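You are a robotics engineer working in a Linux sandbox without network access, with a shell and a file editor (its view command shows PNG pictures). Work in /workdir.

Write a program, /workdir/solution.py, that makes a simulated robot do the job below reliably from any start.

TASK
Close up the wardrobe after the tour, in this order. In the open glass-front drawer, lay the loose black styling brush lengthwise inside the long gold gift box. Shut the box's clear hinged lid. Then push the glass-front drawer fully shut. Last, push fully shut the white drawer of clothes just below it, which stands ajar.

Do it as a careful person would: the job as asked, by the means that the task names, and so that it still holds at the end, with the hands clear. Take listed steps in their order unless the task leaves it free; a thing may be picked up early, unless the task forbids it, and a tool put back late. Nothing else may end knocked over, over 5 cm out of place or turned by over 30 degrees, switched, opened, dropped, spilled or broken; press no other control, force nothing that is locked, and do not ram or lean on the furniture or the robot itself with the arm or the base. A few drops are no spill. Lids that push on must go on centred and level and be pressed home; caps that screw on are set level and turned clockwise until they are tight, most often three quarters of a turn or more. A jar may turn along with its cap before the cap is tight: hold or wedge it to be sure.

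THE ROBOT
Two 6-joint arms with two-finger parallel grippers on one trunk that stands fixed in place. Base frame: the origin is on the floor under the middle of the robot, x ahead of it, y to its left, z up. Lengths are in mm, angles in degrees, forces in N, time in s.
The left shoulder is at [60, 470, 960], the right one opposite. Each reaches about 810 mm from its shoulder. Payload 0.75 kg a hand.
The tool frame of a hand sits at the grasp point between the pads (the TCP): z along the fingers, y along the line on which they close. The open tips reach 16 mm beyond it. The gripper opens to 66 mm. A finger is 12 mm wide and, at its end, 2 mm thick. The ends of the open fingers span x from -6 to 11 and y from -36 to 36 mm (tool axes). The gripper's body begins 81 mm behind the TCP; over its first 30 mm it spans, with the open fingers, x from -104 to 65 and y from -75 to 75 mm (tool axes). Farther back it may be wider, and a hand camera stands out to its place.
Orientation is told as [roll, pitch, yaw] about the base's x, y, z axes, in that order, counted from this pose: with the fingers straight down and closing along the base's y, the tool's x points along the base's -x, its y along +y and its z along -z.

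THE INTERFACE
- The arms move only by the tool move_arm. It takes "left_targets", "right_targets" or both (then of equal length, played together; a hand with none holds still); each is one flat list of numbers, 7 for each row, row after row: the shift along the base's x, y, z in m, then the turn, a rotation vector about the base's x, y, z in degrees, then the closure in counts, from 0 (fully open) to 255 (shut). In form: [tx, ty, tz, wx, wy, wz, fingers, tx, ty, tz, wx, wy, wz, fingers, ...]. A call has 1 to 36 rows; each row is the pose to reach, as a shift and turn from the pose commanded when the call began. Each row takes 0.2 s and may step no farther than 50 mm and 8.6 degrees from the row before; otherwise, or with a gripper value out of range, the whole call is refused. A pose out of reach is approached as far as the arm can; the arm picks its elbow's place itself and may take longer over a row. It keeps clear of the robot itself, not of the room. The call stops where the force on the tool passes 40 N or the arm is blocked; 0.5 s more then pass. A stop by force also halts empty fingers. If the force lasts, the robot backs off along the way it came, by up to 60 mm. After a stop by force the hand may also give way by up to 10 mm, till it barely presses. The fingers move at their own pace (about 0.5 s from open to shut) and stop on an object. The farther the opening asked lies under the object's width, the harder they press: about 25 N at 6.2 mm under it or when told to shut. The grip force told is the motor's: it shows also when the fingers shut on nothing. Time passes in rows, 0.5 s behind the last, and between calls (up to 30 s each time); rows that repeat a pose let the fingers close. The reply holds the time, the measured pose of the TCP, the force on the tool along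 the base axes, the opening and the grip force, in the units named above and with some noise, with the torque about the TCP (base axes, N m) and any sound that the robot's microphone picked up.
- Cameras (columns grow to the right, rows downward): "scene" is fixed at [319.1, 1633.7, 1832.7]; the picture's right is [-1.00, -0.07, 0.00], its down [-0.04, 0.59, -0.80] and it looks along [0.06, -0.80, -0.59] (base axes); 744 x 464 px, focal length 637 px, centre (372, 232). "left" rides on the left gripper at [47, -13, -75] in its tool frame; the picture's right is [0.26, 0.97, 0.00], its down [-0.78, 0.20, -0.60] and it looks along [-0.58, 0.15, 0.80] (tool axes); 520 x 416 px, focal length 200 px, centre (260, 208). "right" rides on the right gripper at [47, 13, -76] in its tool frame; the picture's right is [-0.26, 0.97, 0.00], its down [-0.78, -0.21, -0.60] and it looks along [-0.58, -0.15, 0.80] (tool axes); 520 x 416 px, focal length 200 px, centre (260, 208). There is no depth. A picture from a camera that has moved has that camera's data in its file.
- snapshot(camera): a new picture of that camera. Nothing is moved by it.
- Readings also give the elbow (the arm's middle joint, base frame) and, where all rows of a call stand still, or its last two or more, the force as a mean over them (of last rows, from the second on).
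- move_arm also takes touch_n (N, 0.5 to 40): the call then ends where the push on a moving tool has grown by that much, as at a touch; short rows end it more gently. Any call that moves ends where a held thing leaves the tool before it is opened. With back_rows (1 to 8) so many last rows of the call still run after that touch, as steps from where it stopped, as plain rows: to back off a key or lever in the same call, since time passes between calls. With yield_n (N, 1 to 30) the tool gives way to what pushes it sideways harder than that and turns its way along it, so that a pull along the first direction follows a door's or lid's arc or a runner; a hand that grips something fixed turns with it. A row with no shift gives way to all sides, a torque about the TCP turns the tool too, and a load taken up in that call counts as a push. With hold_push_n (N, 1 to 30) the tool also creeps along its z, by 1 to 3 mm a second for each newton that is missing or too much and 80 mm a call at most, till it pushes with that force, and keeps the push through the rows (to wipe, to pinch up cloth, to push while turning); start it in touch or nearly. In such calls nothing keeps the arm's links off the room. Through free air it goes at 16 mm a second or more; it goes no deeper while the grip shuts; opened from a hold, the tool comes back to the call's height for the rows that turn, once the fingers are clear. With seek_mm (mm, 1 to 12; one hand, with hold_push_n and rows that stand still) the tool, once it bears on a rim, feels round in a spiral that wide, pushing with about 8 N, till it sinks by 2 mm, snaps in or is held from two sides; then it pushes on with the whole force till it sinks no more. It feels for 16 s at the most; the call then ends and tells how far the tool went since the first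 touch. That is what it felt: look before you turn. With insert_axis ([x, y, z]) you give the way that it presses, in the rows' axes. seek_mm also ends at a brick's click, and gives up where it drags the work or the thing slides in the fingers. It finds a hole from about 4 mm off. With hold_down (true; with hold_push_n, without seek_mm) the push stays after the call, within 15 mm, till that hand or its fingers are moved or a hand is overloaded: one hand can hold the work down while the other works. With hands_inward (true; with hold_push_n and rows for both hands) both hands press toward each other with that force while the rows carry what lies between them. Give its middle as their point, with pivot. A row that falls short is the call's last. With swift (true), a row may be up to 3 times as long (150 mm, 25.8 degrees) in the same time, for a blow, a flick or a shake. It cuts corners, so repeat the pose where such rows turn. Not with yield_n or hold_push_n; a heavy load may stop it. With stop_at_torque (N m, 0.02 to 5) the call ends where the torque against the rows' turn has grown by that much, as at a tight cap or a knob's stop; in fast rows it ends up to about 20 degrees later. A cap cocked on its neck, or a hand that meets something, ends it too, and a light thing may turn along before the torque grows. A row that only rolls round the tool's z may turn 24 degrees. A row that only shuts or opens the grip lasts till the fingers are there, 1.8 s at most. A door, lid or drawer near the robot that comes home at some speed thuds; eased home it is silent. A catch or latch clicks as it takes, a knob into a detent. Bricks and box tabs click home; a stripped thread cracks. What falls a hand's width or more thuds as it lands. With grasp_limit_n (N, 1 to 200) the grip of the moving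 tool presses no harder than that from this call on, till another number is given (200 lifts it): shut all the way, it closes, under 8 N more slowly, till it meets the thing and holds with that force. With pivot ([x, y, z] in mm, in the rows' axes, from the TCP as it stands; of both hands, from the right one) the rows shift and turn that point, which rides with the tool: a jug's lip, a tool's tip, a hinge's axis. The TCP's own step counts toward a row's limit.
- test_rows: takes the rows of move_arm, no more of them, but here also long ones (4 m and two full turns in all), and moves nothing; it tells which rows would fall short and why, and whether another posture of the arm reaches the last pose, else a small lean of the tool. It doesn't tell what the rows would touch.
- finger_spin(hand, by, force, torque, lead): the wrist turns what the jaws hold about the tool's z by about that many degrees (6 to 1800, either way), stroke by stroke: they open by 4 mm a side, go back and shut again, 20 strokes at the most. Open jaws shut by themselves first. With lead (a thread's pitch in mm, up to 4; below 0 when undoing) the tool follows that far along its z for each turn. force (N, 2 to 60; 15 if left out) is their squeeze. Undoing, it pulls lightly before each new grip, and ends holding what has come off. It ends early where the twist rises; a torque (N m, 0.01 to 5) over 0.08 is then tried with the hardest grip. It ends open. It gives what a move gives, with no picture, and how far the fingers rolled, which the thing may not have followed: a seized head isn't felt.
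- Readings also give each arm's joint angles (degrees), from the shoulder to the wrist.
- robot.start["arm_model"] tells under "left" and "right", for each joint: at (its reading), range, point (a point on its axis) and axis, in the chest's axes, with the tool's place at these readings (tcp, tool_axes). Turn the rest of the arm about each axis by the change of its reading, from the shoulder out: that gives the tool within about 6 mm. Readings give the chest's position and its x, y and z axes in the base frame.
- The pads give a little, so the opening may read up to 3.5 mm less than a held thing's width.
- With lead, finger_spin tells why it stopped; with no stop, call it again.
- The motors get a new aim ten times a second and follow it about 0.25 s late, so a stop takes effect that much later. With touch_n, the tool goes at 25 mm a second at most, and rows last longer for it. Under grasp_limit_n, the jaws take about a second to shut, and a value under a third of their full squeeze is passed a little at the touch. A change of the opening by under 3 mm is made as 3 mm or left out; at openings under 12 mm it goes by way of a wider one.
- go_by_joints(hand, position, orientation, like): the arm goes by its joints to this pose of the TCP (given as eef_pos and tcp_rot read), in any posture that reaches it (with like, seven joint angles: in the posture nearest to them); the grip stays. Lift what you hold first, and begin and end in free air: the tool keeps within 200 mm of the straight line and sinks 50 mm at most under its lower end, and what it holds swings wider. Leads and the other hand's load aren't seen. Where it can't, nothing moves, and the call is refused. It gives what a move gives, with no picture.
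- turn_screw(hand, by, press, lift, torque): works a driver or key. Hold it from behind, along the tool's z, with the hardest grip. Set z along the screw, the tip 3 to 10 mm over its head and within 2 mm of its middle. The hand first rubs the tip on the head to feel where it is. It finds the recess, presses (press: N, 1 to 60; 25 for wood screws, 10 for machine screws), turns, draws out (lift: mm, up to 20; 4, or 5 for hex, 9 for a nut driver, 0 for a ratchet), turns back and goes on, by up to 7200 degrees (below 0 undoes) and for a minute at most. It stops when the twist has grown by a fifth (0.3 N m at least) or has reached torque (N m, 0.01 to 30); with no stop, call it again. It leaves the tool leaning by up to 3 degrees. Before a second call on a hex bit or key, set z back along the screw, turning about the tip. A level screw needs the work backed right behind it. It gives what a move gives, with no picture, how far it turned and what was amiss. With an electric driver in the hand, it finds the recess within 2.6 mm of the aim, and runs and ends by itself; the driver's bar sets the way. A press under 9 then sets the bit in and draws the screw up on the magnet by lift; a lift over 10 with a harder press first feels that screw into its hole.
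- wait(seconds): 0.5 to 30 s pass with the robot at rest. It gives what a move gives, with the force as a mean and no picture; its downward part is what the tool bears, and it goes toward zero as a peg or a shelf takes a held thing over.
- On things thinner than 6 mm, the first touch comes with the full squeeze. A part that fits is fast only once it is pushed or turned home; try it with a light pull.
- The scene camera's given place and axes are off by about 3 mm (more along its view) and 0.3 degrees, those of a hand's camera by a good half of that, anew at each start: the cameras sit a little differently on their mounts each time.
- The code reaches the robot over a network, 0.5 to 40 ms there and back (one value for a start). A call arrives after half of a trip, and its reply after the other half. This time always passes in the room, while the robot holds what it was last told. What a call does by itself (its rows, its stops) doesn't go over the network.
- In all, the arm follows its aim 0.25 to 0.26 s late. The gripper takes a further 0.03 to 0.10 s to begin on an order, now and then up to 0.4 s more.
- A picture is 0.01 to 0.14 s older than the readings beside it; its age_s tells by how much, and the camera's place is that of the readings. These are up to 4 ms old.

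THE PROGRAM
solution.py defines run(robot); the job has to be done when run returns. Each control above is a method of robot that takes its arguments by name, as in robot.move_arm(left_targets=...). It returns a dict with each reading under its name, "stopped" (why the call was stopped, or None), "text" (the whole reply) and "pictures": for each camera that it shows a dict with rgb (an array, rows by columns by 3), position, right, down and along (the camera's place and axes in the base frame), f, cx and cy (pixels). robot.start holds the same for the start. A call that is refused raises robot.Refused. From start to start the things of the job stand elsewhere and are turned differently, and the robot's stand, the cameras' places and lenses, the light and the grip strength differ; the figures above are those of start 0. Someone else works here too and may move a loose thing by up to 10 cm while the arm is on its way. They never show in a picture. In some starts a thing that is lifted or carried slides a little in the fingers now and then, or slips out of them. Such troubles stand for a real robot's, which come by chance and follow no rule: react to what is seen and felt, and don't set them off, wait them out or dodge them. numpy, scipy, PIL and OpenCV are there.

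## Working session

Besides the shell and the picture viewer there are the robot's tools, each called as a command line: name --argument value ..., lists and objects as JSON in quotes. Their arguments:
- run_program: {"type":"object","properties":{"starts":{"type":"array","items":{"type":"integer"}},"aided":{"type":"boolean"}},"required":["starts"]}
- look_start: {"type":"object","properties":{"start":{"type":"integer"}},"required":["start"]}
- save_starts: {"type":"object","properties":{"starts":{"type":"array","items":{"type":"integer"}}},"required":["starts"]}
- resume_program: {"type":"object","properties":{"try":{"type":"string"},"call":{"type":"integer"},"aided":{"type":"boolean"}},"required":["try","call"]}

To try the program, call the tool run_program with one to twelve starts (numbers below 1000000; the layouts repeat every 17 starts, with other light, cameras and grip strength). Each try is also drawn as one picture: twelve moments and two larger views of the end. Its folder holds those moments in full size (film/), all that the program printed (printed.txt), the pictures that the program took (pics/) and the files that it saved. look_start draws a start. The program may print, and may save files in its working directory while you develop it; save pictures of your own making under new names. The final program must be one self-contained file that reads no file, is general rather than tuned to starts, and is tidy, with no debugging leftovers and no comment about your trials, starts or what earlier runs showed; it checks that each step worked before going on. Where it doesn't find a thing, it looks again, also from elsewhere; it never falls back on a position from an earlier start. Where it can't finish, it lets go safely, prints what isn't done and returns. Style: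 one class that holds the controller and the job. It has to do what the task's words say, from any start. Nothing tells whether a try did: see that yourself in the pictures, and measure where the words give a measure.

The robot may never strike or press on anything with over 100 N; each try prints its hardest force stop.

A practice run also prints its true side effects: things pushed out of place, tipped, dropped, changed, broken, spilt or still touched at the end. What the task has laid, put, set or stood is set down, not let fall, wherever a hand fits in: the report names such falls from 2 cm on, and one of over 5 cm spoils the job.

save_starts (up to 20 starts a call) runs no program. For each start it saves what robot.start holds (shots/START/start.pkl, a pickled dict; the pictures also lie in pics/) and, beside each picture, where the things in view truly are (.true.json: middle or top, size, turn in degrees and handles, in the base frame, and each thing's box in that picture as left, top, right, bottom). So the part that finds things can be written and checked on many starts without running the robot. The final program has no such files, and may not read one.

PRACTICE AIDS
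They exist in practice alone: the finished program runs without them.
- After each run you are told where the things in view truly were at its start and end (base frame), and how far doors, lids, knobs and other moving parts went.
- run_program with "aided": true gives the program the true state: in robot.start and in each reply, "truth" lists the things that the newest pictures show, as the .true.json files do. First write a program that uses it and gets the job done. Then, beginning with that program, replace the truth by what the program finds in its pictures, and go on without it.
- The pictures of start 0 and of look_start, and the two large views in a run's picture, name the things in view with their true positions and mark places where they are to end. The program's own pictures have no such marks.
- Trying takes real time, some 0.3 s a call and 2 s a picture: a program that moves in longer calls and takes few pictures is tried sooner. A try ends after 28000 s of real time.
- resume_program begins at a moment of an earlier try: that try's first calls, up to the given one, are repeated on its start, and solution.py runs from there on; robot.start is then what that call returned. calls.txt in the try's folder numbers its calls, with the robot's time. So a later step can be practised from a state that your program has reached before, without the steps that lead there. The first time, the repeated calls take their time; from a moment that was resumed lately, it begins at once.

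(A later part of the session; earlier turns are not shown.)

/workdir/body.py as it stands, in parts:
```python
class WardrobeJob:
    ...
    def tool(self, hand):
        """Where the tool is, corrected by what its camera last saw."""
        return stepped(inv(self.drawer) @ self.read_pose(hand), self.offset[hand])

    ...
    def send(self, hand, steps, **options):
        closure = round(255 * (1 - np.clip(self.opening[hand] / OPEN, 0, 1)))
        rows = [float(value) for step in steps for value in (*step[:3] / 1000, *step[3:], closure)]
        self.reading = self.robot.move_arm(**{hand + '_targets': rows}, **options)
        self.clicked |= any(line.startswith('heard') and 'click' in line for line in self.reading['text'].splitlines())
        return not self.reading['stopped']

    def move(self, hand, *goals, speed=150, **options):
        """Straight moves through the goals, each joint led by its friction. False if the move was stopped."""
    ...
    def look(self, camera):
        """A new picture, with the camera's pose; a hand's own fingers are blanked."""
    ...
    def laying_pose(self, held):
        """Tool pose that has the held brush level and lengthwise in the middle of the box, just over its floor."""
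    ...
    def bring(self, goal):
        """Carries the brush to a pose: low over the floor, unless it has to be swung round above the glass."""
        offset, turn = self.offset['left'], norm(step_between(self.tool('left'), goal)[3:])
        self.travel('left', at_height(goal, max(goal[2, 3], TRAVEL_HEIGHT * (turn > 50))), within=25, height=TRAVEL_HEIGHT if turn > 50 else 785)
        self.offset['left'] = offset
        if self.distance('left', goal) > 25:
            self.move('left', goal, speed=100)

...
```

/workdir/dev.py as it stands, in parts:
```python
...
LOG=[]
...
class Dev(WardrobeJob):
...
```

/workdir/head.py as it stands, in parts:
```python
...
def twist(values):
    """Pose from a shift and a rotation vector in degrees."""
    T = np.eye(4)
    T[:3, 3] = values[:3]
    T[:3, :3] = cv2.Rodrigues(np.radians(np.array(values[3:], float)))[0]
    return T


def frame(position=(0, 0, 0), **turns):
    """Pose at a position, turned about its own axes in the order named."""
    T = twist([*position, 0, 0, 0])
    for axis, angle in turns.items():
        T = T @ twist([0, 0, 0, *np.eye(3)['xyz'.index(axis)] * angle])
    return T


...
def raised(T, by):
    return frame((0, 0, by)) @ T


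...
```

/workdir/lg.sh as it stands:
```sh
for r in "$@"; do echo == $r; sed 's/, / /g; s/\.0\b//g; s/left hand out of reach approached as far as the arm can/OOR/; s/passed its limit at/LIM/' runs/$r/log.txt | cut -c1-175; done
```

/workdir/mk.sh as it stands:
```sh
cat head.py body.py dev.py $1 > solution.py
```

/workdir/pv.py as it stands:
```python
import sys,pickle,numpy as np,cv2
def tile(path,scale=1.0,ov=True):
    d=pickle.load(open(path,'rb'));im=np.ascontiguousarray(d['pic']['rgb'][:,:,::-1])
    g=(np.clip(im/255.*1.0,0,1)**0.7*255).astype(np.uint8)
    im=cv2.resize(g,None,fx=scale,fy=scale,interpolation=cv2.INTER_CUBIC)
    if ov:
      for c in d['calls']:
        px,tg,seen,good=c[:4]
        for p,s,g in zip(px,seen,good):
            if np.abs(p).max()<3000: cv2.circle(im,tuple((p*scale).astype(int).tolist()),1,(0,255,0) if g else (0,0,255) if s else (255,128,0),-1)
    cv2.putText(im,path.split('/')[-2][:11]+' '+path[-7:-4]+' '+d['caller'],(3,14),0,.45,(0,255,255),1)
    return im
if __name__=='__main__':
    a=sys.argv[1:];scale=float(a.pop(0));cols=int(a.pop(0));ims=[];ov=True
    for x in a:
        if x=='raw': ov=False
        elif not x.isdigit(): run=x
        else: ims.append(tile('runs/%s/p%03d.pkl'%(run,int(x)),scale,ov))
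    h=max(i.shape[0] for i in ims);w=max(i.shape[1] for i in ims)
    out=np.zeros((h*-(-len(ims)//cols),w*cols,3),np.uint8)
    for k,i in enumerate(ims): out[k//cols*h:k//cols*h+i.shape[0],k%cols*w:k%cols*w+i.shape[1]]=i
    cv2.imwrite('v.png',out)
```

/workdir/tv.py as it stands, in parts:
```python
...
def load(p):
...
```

run_program --starts '[17,18,19,20,31,32]' --aided true

```text
start 17: the program ran to its end; ended at 123 s after 110 calls; force stops 4, the hardest at 63 N; side effects: none; picture: runs/013_start17/film.png
truly, at the start (base frame, mm): styling brush middle [409.0, 519.0, 705.0], turned -105.0 degrees; gift box middle [347.0, 149.0, 717.0], turned -95.0 degrees; gift box lid middle [410.0, 142.0, 794.0], turned to 110.0 degrees (shut 0.0, open 130.0); glass-front drawer middle [596.0, 461.0, 709.0], slid to 360.0 (shut 0.0, open 420.0); sweater drawer middle [827.0, 440.0, 523.0], slid to 90.0 (shut 0.0, open 420.0); mascara tube middle [361.0, 276.0, 694.0], turned -94.0 degrees; battery case middle [542.0, 330.0, 728.0], turned -94.0 degrees; headphones middle [607.0, 114.0, 722.0], turned -95.0 degrees
truly, at the end (base frame, mm): styling brush middle [730.0, 116.0, 725.0], turned -96.0 degrees; gift box middle [727.0, 117.0, 717.0], turned -94.0 degrees; gift box lid middle [726.0, 116.0, 749.0], turned to -0.0 degrees (shut 0.0, open 130.0); glass-front drawer middle [955.0, 428.0, 709.0], slid to -0.0 (shut 0.0, open 420.0); sweater drawer middle [916.0, 432.0, 523.0], slid to 0.0 (shut 0.0, open 420.0); mascara tube middle [719.0, 243.0, 694.0], turned -94.0 degrees; sock drawer middle [916.0, 432.0, 912.0], slid to 0.0 (shut 0.0, open 420.0); battery case middle [900.0, 298.0, 728.0], turned -94.0 degrees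; shoe wax lid middle [670.0, -510.0, 867.0], turned -95.0 degrees; tin of shoe wax middle [670.0, -510.0, 860.0], turned -95.0 degrees
truly, parts that move: gift box lid turns from 0 (shut) to 130 (open) degrees: 110 at the start, -0 to 130 on the way, -0 at the end; glass-front drawer slides from 0 (shut) to 420 (open) mm: 360 at the start, -0 to 360.1 on the way, -0 at the end; sweater drawer slides from 0 (shut) to 420 (open) mm: 90 at the start, 0 to 90 on the way, 0 at the end; sock drawer slides from 0 (shut) to 420 (open) mm: 0 at the start, 0 to 0 on the way, 0 at the end; loungewear drawer slides from 0 (shut) to 420 (open) mm: 0 at the start, 0 to 0 on the way, 0 at the end
PLAN direct True end 1.0 tilt 25 lean -0 room 19

start 18: the program ran to its end; ended at 142 s after 117 calls; force stops 4, the hardest at 52 N; side effects: none; picture: runs/013_start18/film.png
truly, at the start (base frame, mm): styling brush middle [316.0, 295.0, 705.0], turned -104.0 degrees; gift box middle [340.0, -89.0, 717.0], turned -85.0 degrees; gift box lid middle [403.0, -84.0, 794.0], turned to 110.0 degrees (shut 0.0, open 130.0); glass-front drawer middle [529.0, 263.0, 709.0], slid to 360.0 (shut 0.0, open 420.0); battery case middle [499.0, 125.0, 728.0], turned -84.0 degrees; mascara tube middle [331.0, 39.0, 694.0], turned -84.0 degrees; microphone case middle [513.0, 473.0, 781.0], turned -81.0 degrees; camera middle [660.0, 175.0, 730.0], turned -75.0 degrees; memory card case middle [382.0, 531.0, 708.0], turned -85.0 degrees; headphones middle [602.0, -76.0, 722.0], turned -85.0 degrees
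truly, at the end (base frame, mm): styling brush middle [730.0, -53.0, 725.0], turned -85.0 degrees; gift box middle [725.0, -52.0, 717.0], turned -85.0 degrees; gift box lid middle [724.0, -53.0, 749.0], turned to -0.0 degrees (shut 0.0, open 130.0); glass-front drawer middle [887.0, 296.0, 709.0], slid to 0.0 (shut 0.0, open 420.0); sweater drawer middle [849.0, 292.0, 523.0], slid to 0.0 (shut 0.0, open 420.0); filter wallet middle [638.0, 648.0, 689.0], turned -85.0 degrees; memory card case middle [740.0, 564.0, 708.0], turned -85.0 degrees; power bank middle [732.0, 701.0, 728.0], turned -85.0 degrees; rolled socks middle [786.0, 337.0, 905.0], turned -56.0 degrees; striped top middle [829.0, 499.0, 595.0], its own corners (two of the hem, then the upper outer ends) [[582.0, 717.0, 583.0], [629.0, 227.0, 607.0], [1059.0, 352.0, 586.0], [1027.0, 683.0, 587.0]], the middle of its top edge [1024.0, 516.0, 586.0], 90% lying open; microphone case middle [871.0, 505.0, 781.0], turned -81.0 degrees; folded sweatshirt middle [742.0, 331.0, 561.0], turned -85.0 degrees
truly, parts that move: gift box lid turns from 0 (shut) to 130 (open) degrees: 110 at the start, -0 to 130 on the way, -0 at the end; glass-front drawer slides from 0 (shut) to 420 (open) mm: 360 at the start, -0 to 360 on the way, 0 at the end; sock drawer slides from 0 (shut) to 420 (open) mm: 0 at the start, 0 to 0 on the way, 0 at the end; sweater drawer slides from 0 (shut) to 420 (open) mm: 90 at the start, -0 to 90 on the way, 0 at the end; loungewear drawer slides from 0 (shut) to 420 (open) mm: 0 at the start, 0 to 0 on the way, 0 at the end
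PLAN direct True end 1.0 tilt 30 lean 3 room 15

start 19: the program ran to its end; ended at 185 s after 143 calls; force stops 4, the hardest at 46 N; side effects: none; picture: runs/013_start19/film.png
truly, at the start (base frame, mm): styling brush middle [335.0, 258.0, 705.0], turned 132.0 degrees; gift box middle [356.0, -124.0, 717.0], turned -85.0 degrees; gift box lid middle [419.0, -119.0, 794.0], turned to 110.0 degrees (shut 0.0, open 130.0); glass-front drawer middle [544.0, 228.0, 709.0], slid to 360.0 (shut 0.0, open 420.0); mascara tube middle [346.0, 3.0, 694.0], turned -84.0 degrees; battery case middle [514.0, 90.0, 728.0], turned -84.0 degrees; rolled socks middle [692.0, 292.0, 905.0], turned -84.0 degrees
truly, at the end (base frame, mm): styling brush middle [746.0, -87.0, 725.0], turned -84.0 degrees; gift box middle [742.0, -87.0, 717.0], turned -85.0 degrees; gift box lid middle [742.0, -89.0, 749.0], turned to -0.0 degrees (shut 0.0, open 130.0); glass-front drawer middle [903.0, 261.0, 709.0], slid to -0.0 (shut 0.0, open 420.0); sweater drawer middle [865.0, 257.0, 523.0], slid to 0.0 (shut 0.0, open 420.0); rolled socks middle [672.0, 511.0, 905.0], turned -98.0 degrees; rolled socks middle [662.0, 620.0, 905.0], turned -105.0 degrees; rolled socks middle [682.0, 401.0, 905.0], turned -91.0 degrees; filter wallet middle [654.0, 613.0, 689.0], turned -85.0 degrees; rolled socks middle [692.0, 292.0, 905.0], turned -84.0 degrees; memory card case middle [756.0, 528.0, 708.0], turned -85.0 degrees; power bank middle [747.0, 665.0, 728.0], turned -85.0 degrees; striped top middle [844.0, 464.0, 595.0], its own corners (two of the hem, then the upper outer ends) [[598.0, 680.0, 582.0], [644.0, 192.0, 607.0], [1075.0, 316.0, 586.0], [1043.0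, 648.0, 587.0]], the middle of its top edge [1039.0, 481.0, 586.0], 90% lying open; microphone case middle [886.0, 470.0, 781.0], turned -81.0 degrees
truly, parts that move: gift box lid turns from 0 (shut) to 130 (open) degrees: 110 at the start, -0 to 130 on the way, -0 at the end; glass-front drawer slides from 0 (shut) to 420 (open) mm: 360 at the start, -0 to 360 on the way, -0 at the end; sock drawer slides from 0 (shut) to 420 (open) mm: 0 at the start, 0 to 0 on the way, 0 at the end; sweater drawer slides from 0 (shut) to 420 (open) mm: 90 at the start, -0 to 90 on the way, 0 at the end
PLAN direct False end -1.0 tilt -5 lean 10 room 20
PLAN direct False end -1.0 tilt 5 lean -0 room 19
PLAN direct True end 1.0 tilt 30 lean -0 room 18

start 20: the program ran to its end; ended at 197 s after 153 calls; force stops 5, the hardest at 63 N; side effects: none; picture: runs/013_start20/film.png
truly, at the start (base frame, mm): styling brush middle [359.0, 315.0, 705.0], turned 109.0 degrees; gift box middle [322.0, -130.0, 717.0], turned -88.0 degrees; gift box lid middle [385.0, -128.0, 794.0], turned to 110.0 degrees (shut 0.0, open 130.0); glass-front drawer middle [528.0, 212.0, 709.0], slid to 360.0 (shut 0.0, open 420.0); rolled socks middle [679.0, 269.0, 905.0], turned -87.0 degrees; mascara tube middle [319.0, -2.0, 694.0], turned -87.0 degrees; battery case middle [491.0, 76.0, 728.0], turned -87.0 degrees; microphone case middle [522.0, 422.0, 781.0], turned -84.0 degrees; rolled socks middle [674.0, 378.0, 905.0], turned -94.0 degrees; rolled belt middle [696.0, 89.0, 899.0], turned -88.0 degrees; headphones middle [585.0, -131.0, 722.0], turned -88.0 degrees; memory card case middle [394.0, 487.0, 708.0], turned -88.0 degrees; ring light case middle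 [592.0, 430.0, 723.0], turned -88.0 degrees; camera middle [654.0, 117.0, 730.0], turned -78.0 degrees; rolled socks middle [670.0, 488.0, 905.0], turned -101.0 degrees
truly, at the end (base frame, mm): styling brush middle [710.0, -114.0, 725.0], turned -89.0 degrees; gift box middle [708.0, -112.0, 717.0], turned -88.0 degrees; gift box lid middle [707.0, -114.0, 749.0], turned to -0.0 degrees (shut 0.0, open 130.0); glass-front drawer middle [887.0, 227.0, 709.0], slid to 0.0 (shut 0.0, open 420.0); sweater drawer middle [849.0, 226.0, 523.0], slid to 0.0 (shut 0.0, open 420.0); rolled socks middle [670.0, 488.0, 905.0], turned -101.0 degrees; rolled socks middle [674.0, 378.0, 905.0], turned -94.0 degrees; rolled socks middle [665.0, 598.0, 905.0], turned -108.0 degrees; filter wallet middle [656.0, 591.0, 689.0], turned -88.0 degrees; rolled socks middle [679.0, 269.0, 905.0], turned -87.0 degrees; power bank middle [752.0, 639.0, 728.0], turned -88.0 degrees; striped top middle [839.0, 433.0, 595.0], its own corners (two of the hem, then the upper outer ends) [[603.0, 662.0, 583.0], [626.0, 171.0, 607.0], [1062.0, 274.0, 586.0], [1046.0, 607.0, 586.0]], the middle of its top edge [1035.0, 440.0, 586.0], 90% lying open; microphone case middle [882.0, 437.0, 781.0], turned -84.0 degrees; rolled belt middle [696.0, 89.0, 899.0], turned -88.0 degrees
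truly, parts that move: gift box lid turns from 0 (shut) to 130 (open) degrees: 110 at the start, -0 to 130 on the way, -0 at the end; glass-front drawer slides from 0 (shut) to 420 (open) mm: 360 at the start, -0 to 360 on the way, 0 at the end; sock drawer slides from 0 (shut) to 420 (open) mm: 0 at the start, 0 to 0 on the way, 0 at the end; sweater drawer slides from 0 (shut) to 420 (open) mm: 90 at the start, -0 to 90 on the way, 0 at the end
PLAN direct False end -1.0 tilt 25 lean -0 room 17
PLAN direct True end 1.0 tilt 25 lean -0 room 19
PLAN direct True end 1.0 tilt 25 lean -3 room 18

start 31: the program ran to its end; ended at 161 s after 132 calls; force stops 5, the hardest at 60 N; side effects: none; picture: runs/013_start31/film.png
truly, at the start (base frame, mm): styling brush middle [337.0, 179.0, 705.0], turned -102.0 degrees; gift box middle [288.0, -149.0, 717.0], turned -89.0 degrees; gift box lid middle [351.0, -149.0, 794.0], turned to 110.0 degrees (shut 0.0, open 130.0); glass-front drawer middle [504.0, 187.0, 709.0], slid to 360.0 (shut 0.0, open 420.0); headphones middle [550.0, -158.0, 722.0], turned -89.0 degrees; mascara tube middle [289.0, -21.0, 694.0], turned -88.0 degrees; battery case middle [463.0, 51.0, 728.0], turned -88.0 degrees; wristwatch middle [750.0, -141.0, 885.0], turned 1.0 degrees; microphone case middle [505.0, 397.0, 781.0], turned -85.0 degrees; plug charger middle [679.0, -61.0, 698.0], turned -59.0 degrees; camera middle [628.0, 88.0, 730.0], turned -79.0 degrees
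truly, at the end (base frame, mm): styling brush middle [682.0, -142.0, 725.0], turned -89.0 degrees; gift box middle [676.0, -144.0, 717.0], turned -89.0 degrees; gift box lid middle [675.0, -145.0, 749.0], turned to -0.0 degrees (shut 0.0, open 130.0); glass-front drawer middle [864.0, 190.0, 709.0], slid to -0.0 (shut 0.0, open 420.0); sweater drawer middle [826.0, 190.0, 523.0], slid to 0.0 (shut 0.0, open 420.0); filter wallet middle [644.0, 561.0, 689.0], turned -89.0 degrees; memory card case middle [739.0, 469.0, 708.0], turned -89.0 degrees; power bank middle [742.0, 606.0, 728.0], turned -89.0 degrees; rolled socks middle [767.0, 239.0, 905.0], turned -60.0 degrees; striped top middle [822.0, 397.0, 595.0], its own corners (two of the hem, then the upper outer ends) [[594.0, 634.0, 583.0], [601.0, 143.0, 607.0], [1040.0, 232.0, 586.0], [1035.0, 565.0, 586.0]], the middle of its top edge [1018.0, 399.0, 586.0], 90% lying open; microphone case middle [865.0, 400.0, 781.0], turned -85.0 degrees
truly, parts that move: gift box lid turns from 0 (shut) to 130 (open) degrees: 110 at the start, -0 to 130 on the way, -0 at the end; glass-front drawer slides from 0 (shut) to 420 (open) mm: 360 at the start, -0 to 360 on the way, -0 at the end; sock drawer slides from 0 (shut) to 420 (open) mm: 0 at the start, 0 to 0 on the way, 0 at the end; sweater drawer slides from 0 (shut) to 420 (open) mm: 90 at the start, -0 to 90 on the way, 0 at the end
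PLAN direct False end 1.0 tilt -10 lean -5 room 20
PLAN direct True end 1.0 tilt 30 lean -3 room 16

start 32: the program ran to its end; ended at 74 s after 57 calls; force stops 0; side effects: none; picture: runs/013_start32/film.png
truly, at the start (base frame, mm): styling brush middle [324.0, 340.0, 705.0], turned -87.0 degrees; gift box middle [341.0, -52.0, 717.0], turned -85.0 degrees; gift box lid middle [405.0, -48.0, 794.0], turned to 110.0 degrees (shut 0.0, open 130.0); glass-front drawer middle [529.0, 300.0, 709.0], slid to 360.0 (shut 0.0, open 420.0); sweater drawer middle [760.0, 322.0, 523.0], slid to 90.0 (shut 0.0, open 420.0); mascara tube middle [332.0, 75.0, 694.0], turned -84.0 degrees; rolled socks middle [677.0, 364.0, 905.0], turned -84.0 degrees; headphones middle [604.0, -39.0, 722.0], turned -85.0 degrees; battery case middle [499.0, 162.0, 728.0], turned -84.0 degrees; rolled belt middle [703.0, 186.0, 899.0], turned -85.0 degrees; microphone case middle [512.0, 510.0, 781.0], turned -81.0 degrees; camera middle [660.0, 212.0, 730.0], turned -75.0 degrees
truly, at the end (base frame, mm): styling brush middle [310.0, 182.0, 702.0], turned -84.0 degrees; gift box middle [374.0, -50.0, 717.0], turned -84.0 degrees; gift box lid middle [452.0, -42.0, 786.0], turned to 130.0 degrees (shut 0.0, open 130.0); glass-front drawer middle [529.0, 300.0, 709.0], slid to 360.0 (shut 0.0, open 420.0); sweater drawer middle [760.0, 322.0, 523.0], slid to 90.0 (shut 0.0, open 420.0); battery case middle [499.0, 162.0, 728.0], turned -84.0 degrees; mascara tube middle [332.0, 75.0, 694.0], turned -84.0 degrees; rolled belt middle [703.0, 186.0, 899.0], turned -85.0 degrees; headphones middle [604.0, -39.0, 722.0], turned -85.0 degrees; camera middle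 [660.0, 212.0, 730.0], turned -75.0 degrees; rolled socks middle [677.0, 364.0, 905.0], turned -84.0 degrees; microphone case middle [512.0, 510.0, 781.0], turned -81.0 degrees; memory card case middle [381.0, 567.0, 708.0], turned -85.0 degrees; ring light case middle [581.0, 521.0, 723.0], turned -85.0 degrees
truly, parts that move: gift box lid turns from 0 (shut) to 130 (open) degrees: 110 at the start, 110 to 130 on the way, 130 at the end; glass-front drawer slides from 0 (shut) to 420 (open) mm: 360 at the start, 360 to 360 on the way, 360 at the end; sweater drawer slides from 0 (shut) to 420 (open) mm: 90 at the start, 90 to 90 on the way, 90 at the end
Stopped: the hand does not fit round the brush. Not done: laying the brush in the gift box, shutting the box's lid, shutting the glass-front drawer, shutting the white drawer.
PLAN direct True end 1.0 tilt 25 lean 9 room 14
PLAN direct False end 1.0 tilt 15 lean 20 room 8
```

```bash
cd /workdir && sh lg.sh 013_start32 013_start19
```

```text
== 013_start32
  2 l box z870 sc 0.88 gl 0.073 sh 0.93 [60.5 -330.9 1] true [62.8 -333.3 -0.2] off [-8.1 -1.8 -2.1 0.2 -0.5 -2.1] ends 15
  3 r box z884 sc 0.62 gl 0.050 sh 0.85 [62.6 -334.4 1] true [62.8 -333.3 -0.2] off [-4.6 -0.4 3.8 -0.3 1.2 -0.8] ends 10
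  4 r box z876 sc 0.70 gl 0.002 sh 0.90 [62.7 -334.2 1] true [62.8 -333.3 -0.2] off [-5.7 -1.3 1 -0.4 1.5 -0.8] ends 11
  5 r box z789 sc 0.42 gl 0.000 sh 0.97 [62.8 -333.8 1.1] true [62.8 -333.3 -0.2] off [-6.1 -3.6 0.6 -0.6 1.3 -1] ends 13
  > after push 30.4 [132.8 -331.9 752.7] F [-15.2 -18.1 4.9] w 66 q [52 -5 55] box [95.8 -334.4 0.8] t0 lid 130 brush [81.7 58.6 -92.2 705] t0
  6 l box z875 sc 0.83 gl 0.055 sh 0.94 [93.6 -331.6 2.2] true [95.8 -334.4 0.8] off [-5.8 0.2 -2.8 0.7 -0 -1.6] ends 16
  7 l brush z894 sc 0.78 gl 0.049 sh 0.81 [80.1 56.1 -90.4] true [81.7 58.6 -92.2] off [-5.6 3.2 -5.3 1.5 0.6 -2.1] 
PLAN direct True end 1 tilt 25 lean 9 room 14
  8 l brush z842 sc 0.71 gl 0.039 sh 0.97 [79.5 59.2 -91.9] true [81.7 58.6 -92.2] off [-7.9 4.2 -5.2 2 0.7 -3.9] 
  9 l brush z761 sc 0.82 gl 0.000 sh 0.99 [80 60.1 -91.7] true [81.7 58.6 -92.2] off [-11.9 -0 -5.1 1.7 1.1 -4.6] 
 10 l brush z717 sc 0.75 gl 0.000 sh 0.95 [80.8 60.7 -91.8] true [81.7 58.6 -92.2] off [-13.3 -1.6 -4.7 1.9 0.3 -5] 
  > before grip 50.8 [82 83.5 715.9] F [-10 -0.3 6.3] w 66 q [31 59 34] box [95.8 -334.4 0.8] t0 lid 130 brush [81.7 58.6 -92.2 705] t0
  > lifted 53.5 [82.5 84.3 784.6] F [6.9 0.1 -10.6] w 50.4 q [17 45 42] box [95.8 -334.4 0.8] t0 lid 130 brush [82.1 62.6 -92.2 771] t4
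 11 held sh 0.89 w 50.4 [0.1 -0.7 0.7 3.9 -1.7 0]
  !! 56.4 left [344.8 210.6 810.1] [-0.8 1.4 -1.2] row 5 (left hand): the held thing left the tool; th []
  !! 57.4 left [341.8 211.1 809.2] [-1.1 0.9 -0.1] row 1 (left hand): the held thing left the tool; th []
 12 held sh 0.00 w 0 False
 13 l box z870 sc 0.80 gl 0.047 sh 0.96 [94.2 -330.8 1.5] true [95.8 -334.4 0.8] off [-6.5 0.7 -2.6 0.6 -0.3 -2.3] ends 17
SEATED sh 0.18 [[25 118 -22] [13 -80 -18]]
 14 l brush z899 sc 0.45 gl 0.048 sh 0.63 [59.4 -107.1 -87.3] true [53.3 -97.5 -89.2] off [-4.6 1.5 -2.7 0.7 0.1 -1.5] 
PLAN direct False end 1 tilt 15 lean 20 room 8
 15 l brush z849 sc 0.41 gl 0.068 sh 0.57 [57.1 -105.3 -86.8] true [53.3 -97.5 -89.2] off [0.1 -0.5 1.5 0 -0.1 -0.9] 
 16 l brush z761 sc 0.34 gl 0.000 sh 0.33 False true [53.3 -97.5 -89.2] off [0.1 -0.5 1.5 0 -0.1 -0.9] 
 17 l brush z890 sc 0.45 gl 0.051 sh 0.56 [54.2 -107.6 -86.7] true [53.3 -97.5 -89.2] off [-1.4 -0.7 1.6 -0.3 0.1 -0.6] 
== 013_start19
  2 l box z883 sc 0.69 gl 0.087 sh 0.88 [59.5 -346.6 -0.6] true [62.8 -333.3 -0.2] off [-4 11.9 2.5 1.1 0.1 -2.5] ends 9
  3 r box z879 sc 0.53 gl 0.069 sh 0.93 [64.4 -352.6 0.5] true [62.8 -333.3 -0.2] off [-3.5 1.7 7.7 0.9 2.3 -0.5] ends 16
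  4 r box z874 sc 0.62 gl 0.005 sh 0.95 [64.3 -352 0.8] true [62.8 -333.3 -0.2] off [-4.6 -4.6 2.7 -0.5 2.8 -1.2] ends 15
  5 r box z789 sc 0.40 gl 0.000 sh 0.92 [64.1 -351.9 0.9] true [62.8 -333.3 -0.2] off [-2.6 -6.1 1.8 -0.8 2.4 -1.6] ends 11
  > after push 31.7 [132.5 -348.6 754.6] F [-12.3 -11.1 5.1] w 65.9 q [44 -6 46] box [93 -332.1 0.8] t2 lid 130 brush [76.8 49 126.8 705] t0
  6 l box z876 sc 0.75 gl 0.067 sh 0.99 [93.3 -352.1 0.3] true [94 -332.2 0.8] off [-5 -1.4 0.9 -0.7 -1.1 -1.6] ends 19
  7 l brush z896 sc 0.81 gl 0.067 sh 0.88 [73.9 26.8 127.3] true [76.8 49 126.8] off [-4.6 0.6 -1.7 0.3 -0.6 -1.2] 
PLAN direct False end -1 tilt -5 lean 10 room 20
  8 l brush z847 sc 0.81 gl 0.062 sh 0.98 [77.4 28 128.8] true [76.8 49 126.8] off [-3.8 -1.5 -1.2 -0.3 -0.7 -0.3] 
  9 l brush z764 sc 0.34 gl 0.000 sh 0.72 [161.4 20.7 -52.2] true [108.4 108.4 125.8] off [-3.8 -1.4 0.4 -0.3 -0.7 -0.2] 
 10 l brush z888 sc 0.81 gl 0.057 sh 0.99 [104 84 126.6] true [108.4 108.4 125.8] off [-2.7 0.1 -1.3 0 0.1 -1] 
PLAN direct False end -1 tilt 5 lean -0 room 19
 11 l brush z847 sc 0.92 gl 0.059 sh 1.00 [106.2 85.3 127.4] true [108.4 108.4 125.8] off [-4.9 -2.6 1.3 -0.6 -0.1 -1] 
 12 l brush z763 sc 0.78 gl 0.000 sh 0.95 [107.2 85.8 127.5] true [108.4 108.4 125.8] off [-8 -4.2 0.4 -0.4 -0.4 -1.2] 
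 13 l brush z717 sc 0.71 gl 0.000 sh 0.90 [108.1 86.3 127.5] true [108.4 108.4 125.8] off [-8.4 -4.5 0.3 0.2 -1.6 -1.1] 
  > before grip 63 [118 73.3 717.2] F [-10 4.4 5.9] w 65.9 q [31 7 23] box [94 -332.2 0.8] t0 lid 130 brush [108.4 108.4 125.8 705] t0
  > lifted 65.7 [117.6 75.1 784.8] F [-2.2 2.4 -11.1] w 53.1 q [20 5 34] box [94 -332.2 0.8] t0 lid 130 brush [108.6 110.3 125.8 772] t0
 14 held sh 0.84 w 53.1 [-0.1 0.4 0.8 0.1 0.6 0]
 15 held sh 0.84 w 53.1 [0.1 -0.6 -0.6 -0.3 0.3 0]
  > aside 70.2 [100.4 82.5 720.7] F [-8.7 4.9 6.1] w 53.1 q [30 12 24] box [94 -332.2 0.8] t0 lid 130 brush [101.6 122 87.8 707] t0
 16 l brush z888 sc 0.96 gl 0.059 sh 0.99 [99.1 102.3 88.3] true [101.6 122 87.8] off [-5.2 3 -2 1.4 -0.3 -2.1] 
PLAN direct True end 1 tilt 30 lean -0 room 18
 17 l brush z847 sc 0.95 gl 0.025 sh 1.00 [98.6 104.8 90.3] true [101.6 122 87.8] off [-4.3 -3.1 -0.5 -0.6 0.8 -0.8] 
 18 l brush z759 sc 0.94 gl 0.000 sh 1.00 [99.2 104.7 90.5] true [101.6 122 87.8] off [-6.5 -3.6 -1.7 -0.9 0.6 -0.7] 
 19 l brush z715 sc 0.79 gl 0.000 sh 0.85 [99.7 104.6 90.7] true [101.6 122 87.8] off [-7.1 -4.5 -1.9 -1.4 -0.1 -0.6] 
  > before grip 88.6 [98.6 79.5 715.5] F [-7.5 8 4.7] w 65.9 q [42 -26 57] box [94 -332.2 0.8] t0 lid 130 brush [101.6 122 87.8 705] t0
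  > lifted 91.8 [96.2 80 783.1] F [10.5 -8.1 -10.7] w 52.2 q [31 -23 66] box [94 -332.2 0.8] t0 lid 130 brush [97.6 122.4 88.8 773] t1
 20 held sh 0.96 w 52.2 [-0.4 1.7 1.1 -0.7 0 0.9]
 21 held sh 0.85 w 52.2 [0.1 -0.8 1.6 0.6 -5.5 -0.5]
 22 held sh 1.00 w 52.2 [-0.4 0.1 -0.4 -0.6 -0.2 0.1]
 22 l box z791 sc 0.28 gl 0.000 sh 0.73 [93.5 -351.8 0.3] true [94 -332.2 0.8] off [-7.2 -1.9 -0.3 -0.5 -0.6 -1.8] ends 2
 23 held sh 1.00 w 52.2 [0.3 0 0.1 -0.5 0.2 -0.2]
 23 l box z770 sc 0.30 gl 0.000 sh 0.83 [93.5 -351.6 0.3] true [94 -332.2 0.8] off [-8.1 -2.4 -0.8 -0.4 -0.2 -1.8] ends 3
 24 held sh 1.00 w 52.2 [-0.2 -0.4 -0.2 -0.1 -0.4 0]
 24 l box z741 sc 0.28 gl 0.000 sh 0.69 [93.8 -351.5 0.2] true [94 -332.2 0.8] off [-8.8 -3.6 0 -0.6 -0.3 -1.8] ends 6
  > lay 110.2 [94.1 -327.7 742] F [-17 26.8 3.8] w 52.2 q [64 11 47] box [94 -332.2 0.8] t0 lid 130 brush [94 -332.2 -90.2 731] t6
  > released 111.8 [95 -327.1 742.3] F [-6.6 10.1 4.2] w 60.2 q [64 11 47] box [93 -332.1 0.8] t0 lid 130 brush [96.1 -331.4 -89.2 725] t0
 25 l box z874 sc 0.81 gl 0.071 sh 1.00 [92.4 -351.5 0.3] true [93 -332.1 0.8] off [-5.6 -1.4 0.8 -0.7 -1.5 -1.8] ends 20
SEATED sh 0.78 [[2 99 -17] [3 -98 -9]]
 26 r box z879 sc 0.50 gl 0.039 sh 0.80 [93.7 -351 1.7] true [93 -332.1 0.8] off [-4.6 2.1 7.8 1 2 0.2] ends 7
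  > arc 134.2 [69.8 -354.9 778.3] F [2.2 2.2 5.1] w 0 q [42 8 63] box [91 -331.9 -0.2] t0 lid 2.6 brush [94.1 -331.2 -89.2 725] t0
  !! 136.2 right [361.6 -127.9 760.9] [3.4 1 12.9]  ['heard: click']
  > pressed 8 136.2 [68.4 -355.4 768.7] F [3.4 1 12.9] w 0 q [43 8 62] box [91 -331.9 -0.2] t0 lid -0 brush [94.1 -331.2 -89.2 725] t0
GLASS [-1.9 3.5 3] 0.049 tip [-26 6 863] now 360
  > push 147.4 [1.3 4.3 830.4] F [-21.8 13.3 12] w 0 q [7 -13 38] glass 355.6 low None
  > push 151.6 [213.8 1.4 830] F [-26.6 9 12] w 0 q [28 -7 47] glass 142 low None
GLASS [214.2 4.1 3] 0.049 tip [192 7 868] now 142
  > push 161.8 [208.8 264.3 809.4] F [-15.9 -1.6 -5.4] w 0 q [29 1 -65] glass 142 low 90
  > push 164.3 [308.9 265.4 801.9] F [-25.8 -5.4 11.9] w 0 q [34 -1 -48] glass 41.9 low 90
  !! 167.4 left [577.2 518.4 796.8] [-0.8 -0.6 0] row 13 (left hand):  LIM 46 N (the  ['heard: thud']
  > push 167.4 [349.6 265.3 796.8] F [-0.8 -0.6 0] w 0 q [37 0 -41] glass -0 low 90
  !! 168.6 left [578.1 518.4 795.5] [1.8 0.6 1] row 4 (left hand):  LIM 41 N (the r []
  > push 168.6 [350.5 265.2 795.5] F [1.8 0.6 1] w 0 q [37 0 -40] glass -0 low 90
  > push 175.3 [267.5 266.3 605.9] F [-11.8 -2.2 -5] w 0 q [67 0 -58] glass -0 low 82.6
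  > push 176.9 [311.2 266 606.6] F [-9.6 -2 -7.4] w 0 q [66 0 -49] glass -0 low 38.3
  !! 180 left [577.7 519.3 599.6] [4.8 1.6 -2.8] row 13 (left hand):  LIM 40 N (the  ['heard: thud']
  > push 180 [350.1 266.1 599.6] F [4.8 1.6 -2.8] w 0 q [68 0 -40] glass -0 low -0
  !! 181.6 left [577.7 519.1 591] [2.5 0.8 -2.1] row 6 (left hand):  LIM 40 N (the r []
  > push 181.6 [350.1 265.9 591] F [2.5 0.8 -2.1] w 0 q [69 0 -38] glass -0 low -0
```

View /workdir/runs/013_start32/film.png

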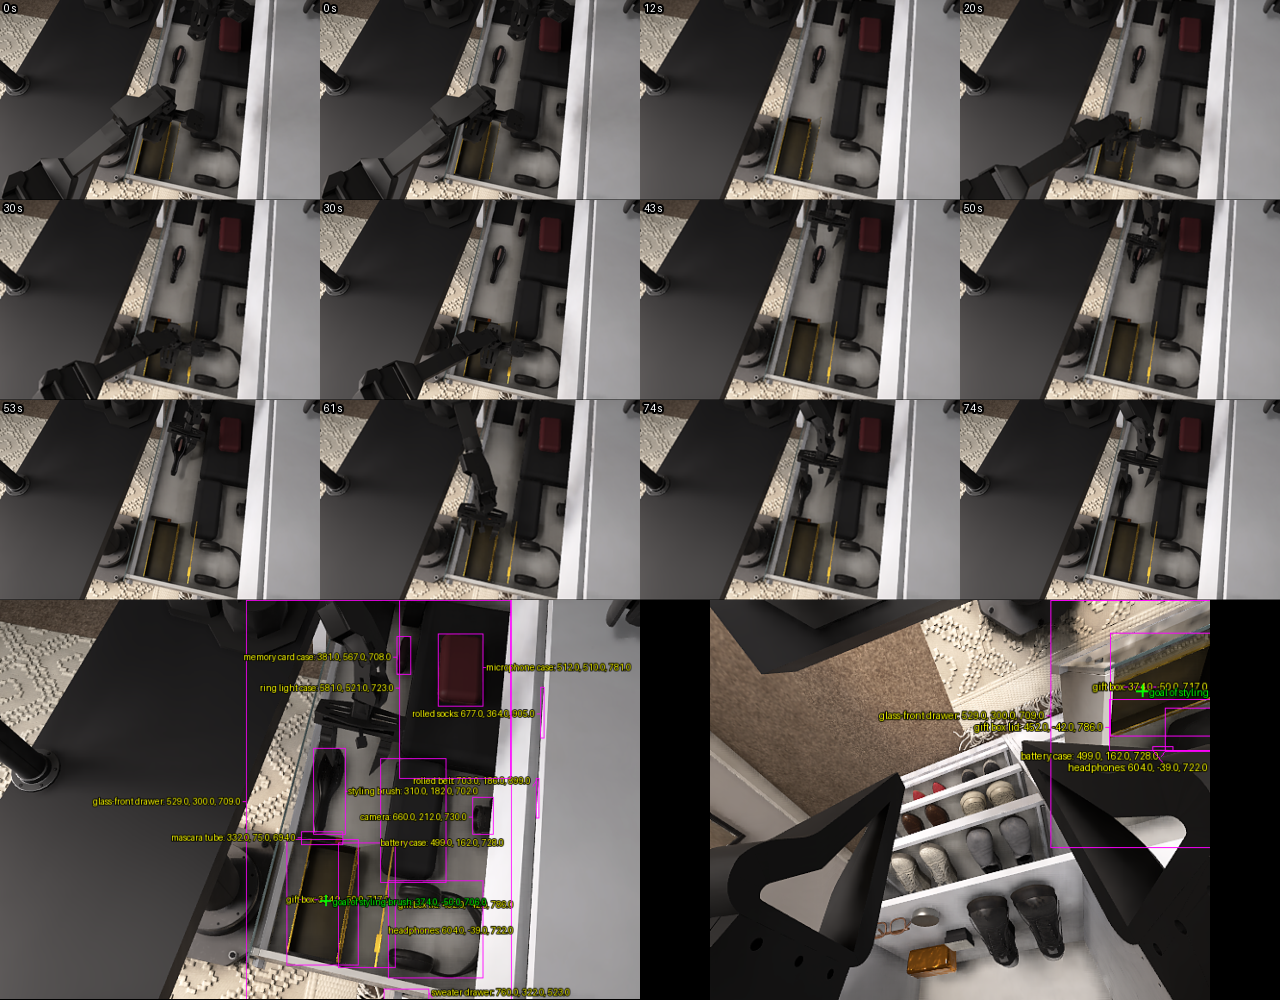

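```bash
cd /workdir && python pv.py 1.3 2 raw 013_start32 11 14 15 16 && python - <<'E'
import pickle
for n in (10,11,12,14):
    d=pickle.load(open('runs/013_start32/p%03d.pkl'%n,'rb'));print(d['T']['styling brush'])
d=pickle.load(open('runs/013_start32/p012.pkl','rb'));print(d['reading']['text'][:600])
E
sed -n 36,50p runs/013_start32/calls.txt | cut -c1-250
```

```text
{'name': 'styling brush', 'centre': [324.0, 340.0, 705.0], 'size': [198.0, 58.0, 38.0], 'yaw': -87.0, 'tilt': 0, 'foot_top_z': [686.0, 724.0]}
{'name': 'styling brush', 'centre': [324.0, 344.0, 771.0], 'size': [198.0, 58.0, 38.0], 'yaw': -87.0, 'tilt': 4, 'foot_top_z': [750.0, 792.0]}
{'name': 'styling brush', 'centre': [310.0, 182.0, 702.0], 'size': [198.0, 58.0, 38.0], 'yaw': -84.0, 'tilt': 174, 'foot_top_z': [676.0, 728.0]}
{'name': 'styling brush', 'centre': [310.0, 182.0, 702.0], 'size': [198.0, 58.0, 38.0], 'yaw': -84.0, 'tilt': 174, 'foot_top_z': [676.0, 728.0]}
time: 58.1
left_eef_pos: [340.3, 212.3, 809.9]
left_tcp_rot: [-3.1, 23.1, 96.2]
left_contact_force: [11.9, -7.0, -6.1]
left_torque: [0.05, 0.25, -0.17]
left_width: 0.0
left_gripper_force: 15.1
left_joint angles: [34.7, 15.5, 0.0, 127.6, 39.9, 24.0, 96.6]
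left_elbow: [173.0, 392.0, 1233.0]
right_eef_pos: [274.7, -395.2, 1039.7]
right_tcp_rot: [1.6, -0.8, -0.3]
right_contact_force: [-1.8, -0.8, -2.4]
right_torque: [0.09, -0.21, -0.02]
right_width: 66.0
right_gripper_force: 0.1
right_joint angles: [18.1, -25.7, 0.0, 118.9, 1.3, 85.5, 18.2]
right_elbow: [-13.0, -494.1, 1255.9]
left joints allow a 
36 50.8 s snapshot
37 52.1 s move_arm
38 53.5 s move_arm
39 53.5 s snapshot
40 53.5 s snapshot
41 56.4 s move_arm
42 57.4 s move_arm
43 58.1 s move_arm
44 58.1 s snapshot
45 60.9 s move_arm
46 61.6 s move_arm
47 61.6 s snapshot
48 65.1 s move_arm
49 65.1 s snapshot
50 67.2 s move_arm
```

View /workdir/v.png

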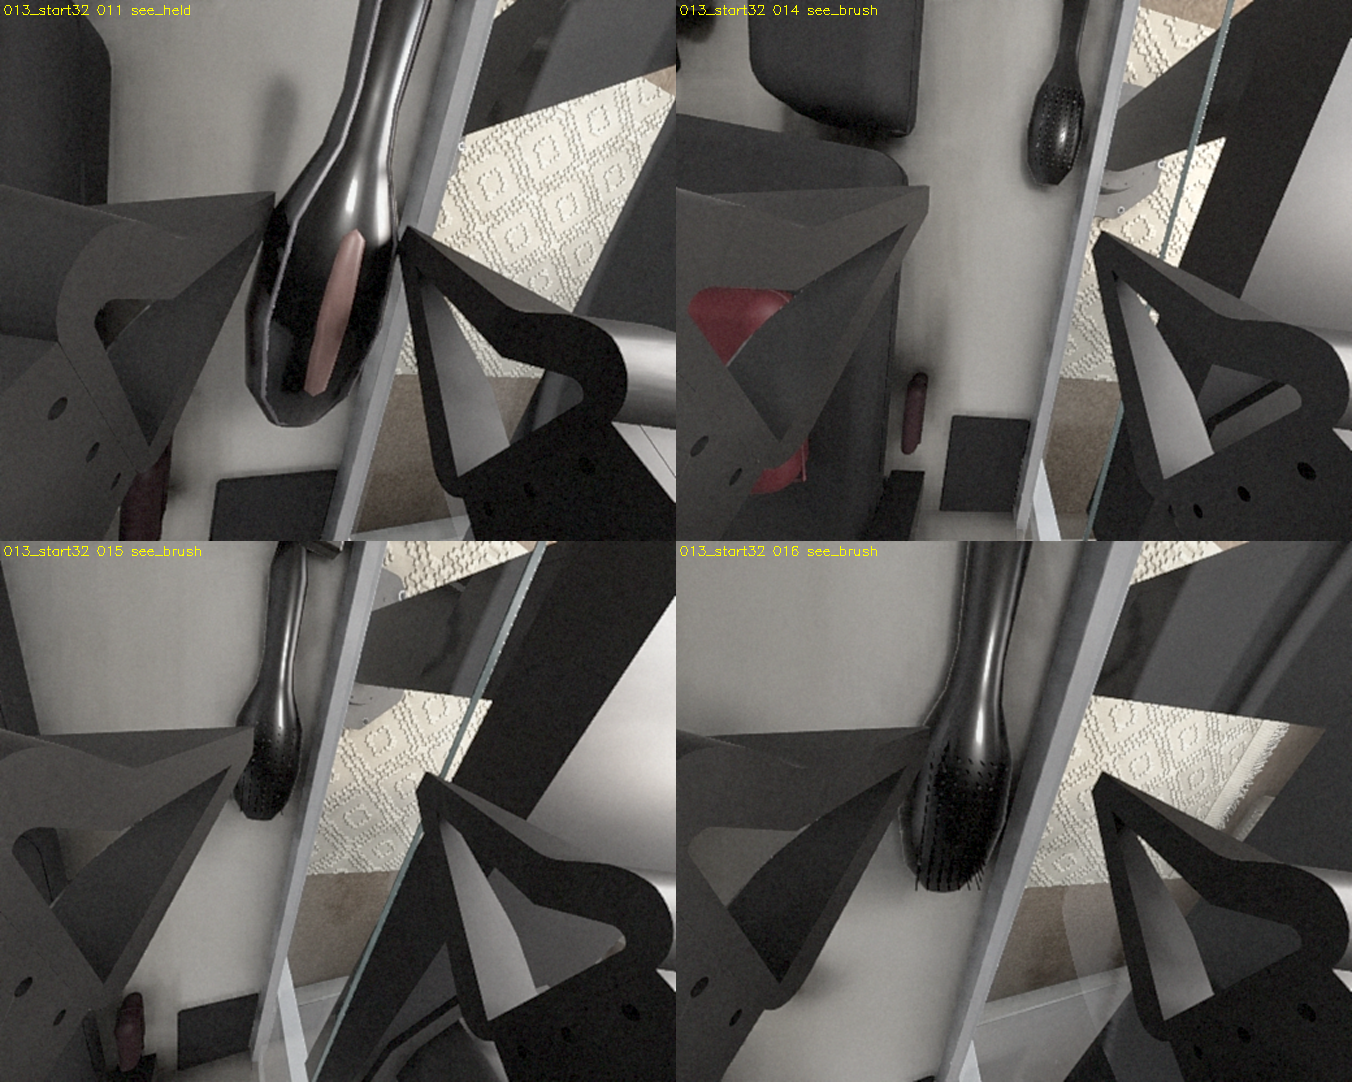

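```bash
cd /workdir && cat > x2.py <<'E'

def run(robot):
    j=Dev(robot)
    d=dict(drawer=np.array(%s))
    j.drawer=d['drawer'];j.opening['left']=0
    for i in range(9):
        if i==0: j.send('left',[np.zeros(6)]*10)
        else: j.move('left',frame((1.5,-19,3.5))@j.tool('left'),speed=100)
        j.look('left');t=j.T['styling brush']
        print(j.reading['time'],j.reading['left_eef_pos'],j.reading['left_width'],j.reading['left_gripper_force'],t['centre'],t['yaw'],t['tilt'],(j.reading['stopped'] or '')[:150])
E
python - <<'E'
import pickle
d=pickle.load(open('/workdir/runs/013_start32/p011.pkl','rb'))
s=open('/workdir/x2.py').read()%d['state']['drawer'].tolist();open('/workdir/x2.py','w').write(s)
print(d['reading']['left_gripper_force'])
E
sh mk.sh x2.py
```

```text
24.4
```

resume_program --try "013_start32" --call 38 --aided true

```text
start 32: the program ran to its end; ended at 62 s after 18 calls; force stops 0; side effects: styling brush is still touched; picture: runs/014_start32/film.png
truly, at the start (base frame, mm): styling brush middle [324.0, 340.0, 705.0], turned -87.0 degrees; gift box middle [341.0, -52.0, 717.0], turned -85.0 degrees; gift box lid middle [405.0, -48.0, 794.0], turned to 110.0 degrees (shut 0.0, open 130.0); glass-front drawer middle [529.0, 300.0, 709.0], slid to 360.0 (shut 0.0, open 420.0); sweater drawer middle [760.0, 322.0, 523.0], slid to 90.0 (shut 0.0, open 420.0); mascara tube middle [332.0, 75.0, 694.0], turned -84.0 degrees; rolled socks middle [677.0, 364.0, 905.0], turned -84.0 degrees; headphones middle [604.0, -39.0, 722.0], turned -85.0 degrees; battery case middle [499.0, 162.0, 728.0], turned -84.0 degrees; rolled belt middle [703.0, 186.0, 899.0], turned -85.0 degrees; microphone case middle [512.0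, 510.0, 781.0], turned -81.0 degrees; camera middle [660.0, 212.0, 730.0], turned -75.0 degrees
truly, at the end (base frame, mm): styling brush middle [350.0, 196.0, 799.0], turned -87.0 degrees; gift box middle [374.0, -50.0, 717.0], turned -84.0 degrees; gift box lid middle [452.0, -42.0, 786.0], turned to 130.0 degrees (shut 0.0, open 130.0); glass-front drawer middle [529.0, 300.0, 709.0], slid to 360.0 (shut 0.0, open 420.0); sweater drawer middle [760.0, 322.0, 523.0], slid to 90.0 (shut 0.0, open 420.0); battery case middle [499.0, 162.0, 728.0], turned -84.0 degrees; mascara tube middle [332.0, 75.0, 694.0], turned -84.0 degrees; camera middle [660.0, 212.0, 730.0], turned -75.0 degrees; microphone case middle [512.0, 510.0, 781.0], turned -81.0 degrees; headphones middle [604.0, -39.0, 722.0], turned -85.0 degrees; rolled belt middle [703.0, 186.0, 899.0], turned -85.0 degrees; memory card case middle [381.0, 567.0, 708.0], turned -85.0 degrees; rolled socks middle [677.0, 364.0, 905.0], turned -84.0 degrees; ring light case middle [581.0, 521.0, 723.0], turned -85.0 degrees
truly, parts that move: gift box lid turns from 0 (shut) to 130 (open) degrees: 110 at the start, 110 to 130 on the way, 130 at the end; glass-front drawer slides from 0 (shut) to 420 (open) mm: 360 at the start, 360 to 360 on the way, 360 at the end; sweater drawer slides from 0 (shut) to 420 (open) mm: 90 at the start, 90 to 90 on the way, 90 at the end
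56.0 [331.9, 366.1, 790.1] 50.4 24.9 [324.0, 344.0, 772.0] -87.0 4 
56.8 [334.0, 347.4, 797.1] 50.4 24.8 [327.0, 325.0, 779.0] -87.0 5 
57.5 [337.7, 328.8, 800.4] 50.4 24.7 [330.0, 306.0, 782.0] -87.0 6 
58.3 [341.5, 309.9, 805.2] 50.4 25.0 [334.0, 287.0, 786.0] -86.0 6 
59.0 [343.9, 292.8, 807.3] 50.4 24.3 [337.0, 270.0, 788.0] -87.0 6 
59.8 [346.9, 274.9, 810.8] 50.4 25.0 [340.0, 252.0, 792.0] -87.0 6 
60.5 [349.7, 255.7, 813.0] 50.4 24.7 [343.0, 233.0, 794.0] -87.0 6 
61.4 [354.3, 237.8, 815.7] 50.4 24.8 [348.0, 215.0, 796.0] -86.0 6 
62.2 [356.4, 218.9, 818.3] 50.4 24.7 [350.0, 196.0, 799.0] -87.0 6
```

```bash
cd /workdir && python - <<'E'
import pickle
d=pickle.load(open('/workdir/runs/013_start32/p011.pkl','rb'));st=d['state']
open('x2.py','w').write('''
def run(robot):
    j=Dev(robot)
    j.drawer=np.array(%s);j.box=np.array(%s);j.held=np.array(%s)@twist([0.1,-0.7,0.7,3.9,-1.7,0]);j.offset['left']=np.array(%s);j.opening['left']=0
    j.bring(frame((0, 240, 0)) @ raised(j.laying_pose(j.held), 70))
    j.look('left');t=j.T['styling brush']
    print(j.reading['time'],j.reading['left_eef_pos'],j.reading['left_width'],j.reading['left_gripper_force'],t['centre'],t['yaw'],t['tilt'],(j.reading['stopped'] or '')[:150])
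    print(LOG)
'''%(st['drawer'].tolist(),st['box'].tolist(),st['held'].tolist(),st['offset']['left'].tolist()))
E
sh mk.sh x2.py
```

```text
(no output)
```

resume_program --try "013_start32" --call 38 --aided true

```text
start 32: the program ran to its end; ended at 55 s after 2 calls; force stops 0; side effects: styling brush is still touched; picture: runs/015_start32/film.png
truly, at the start (base frame, mm): styling brush middle [324.0, 340.0, 705.0], turned -87.0 degrees; gift box middle [341.0, -52.0, 717.0], turned -85.0 degrees; gift box lid middle [405.0, -48.0, 794.0], turned to 110.0 degrees (shut 0.0, open 130.0); glass-front drawer middle [529.0, 300.0, 709.0], slid to 360.0 (shut 0.0, open 420.0); sweater drawer middle [760.0, 322.0, 523.0], slid to 90.0 (shut 0.0, open 420.0); mascara tube middle [332.0, 75.0, 694.0], turned -84.0 degrees; rolled socks middle [677.0, 364.0, 905.0], turned -84.0 degrees; headphones middle [604.0, -39.0, 722.0], turned -85.0 degrees; battery case middle [499.0, 162.0, 728.0], turned -84.0 degrees; rolled belt middle [703.0, 186.0, 899.0], turned -85.0 degrees; microphone case middle [512.0, 510.0, 781.0], turned -81.0 degrees; camera middle [660.0, 212.0, 730.0], turned -75.0 degrees
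truly, at the end (base frame, mm): styling brush middle [337.0, 188.0, 795.0], turned -87.0 degrees; gift box middle [374.0, -50.0, 717.0], turned -84.0 degrees; gift box lid middle [452.0, -42.0, 786.0], turned to 130.0 degrees (shut 0.0, open 130.0); glass-front drawer middle [529.0, 300.0, 709.0], slid to 360.0 (shut 0.0, open 420.0); sweater drawer middle [760.0, 322.0, 523.0], slid to 90.0 (shut 0.0, open 420.0); mascara tube middle [332.0, 75.0, 694.0], turned -84.0 degrees; battery case middle [499.0, 162.0, 728.0], turned -84.0 degrees; camera middle [660.0, 212.0, 730.0], turned -75.0 degrees; microphone case middle [512.0, 510.0, 781.0], turned -81.0 degrees; headphones middle [604.0, -39.0, 722.0], turned -85.0 degrees; memory card case middle [381.0, 567.0, 708.0], turned -85.0 degrees; rolled belt middle [703.0, 186.0, 899.0], turned -85.0 degrees; rolled socks middle [677.0, 364.0, 905.0], turned -84.0 degrees; ring light case middle [581.0, 521.0, 723.0], turned -85.0 degrees
truly, parts that move: gift box lid turns from 0 (shut) to 130 (open) degrees: 110 at the start, 110 to 130 on the way, 130 at the end; glass-front drawer slides from 0 (shut) to 420 (open) mm: 360 at the start, 360 to 360 on the way, 360 at the end; sweater drawer slides from 0 (shut) to 420 (open) mm: 90 at the start, 90 to 90 on the way, 90 at the end
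55.0 [340.6, 214.0, 812.0] 51.2 27.1 [337.0, 188.0, 795.0] -87.0 15 
[]
```

```bash
cd /workdir && python pv.py 1.0 3 raw 013_start32 11 014_start32 9 015_start32 1 && python -c "
import pickle
d=pickle.load(open('/workdir/runs/015_start32/p001.pkl','rb'));print(d['T']['styling brush'],d['reading']['left_tcp_rot'])
d=pickle.load(open('/workdir/runs/014_start32/p009.pkl','rb'));print(d['T']['styling brush'],d['reading']['left_tcp_rot'])"
```

```text
{'name': 'styling brush', 'centre': [337.0, 188.0, 795.0], 'size': [198.0, 58.0, 38.0], 'yaw': -87.0, 'tilt': 15, 'foot_top_z': [762.0, 828.0]} [-3.9, 23.2, 95.5]
{'name': 'styling brush', 'centre': [350.0, 196.0, 799.0], 'size': [198.0, 58.0, 38.0], 'yaw': -87.0, 'tilt': 6, 'foot_top_z': [776.0, 822.0]} [9.0, 26.2, 101.9]
```

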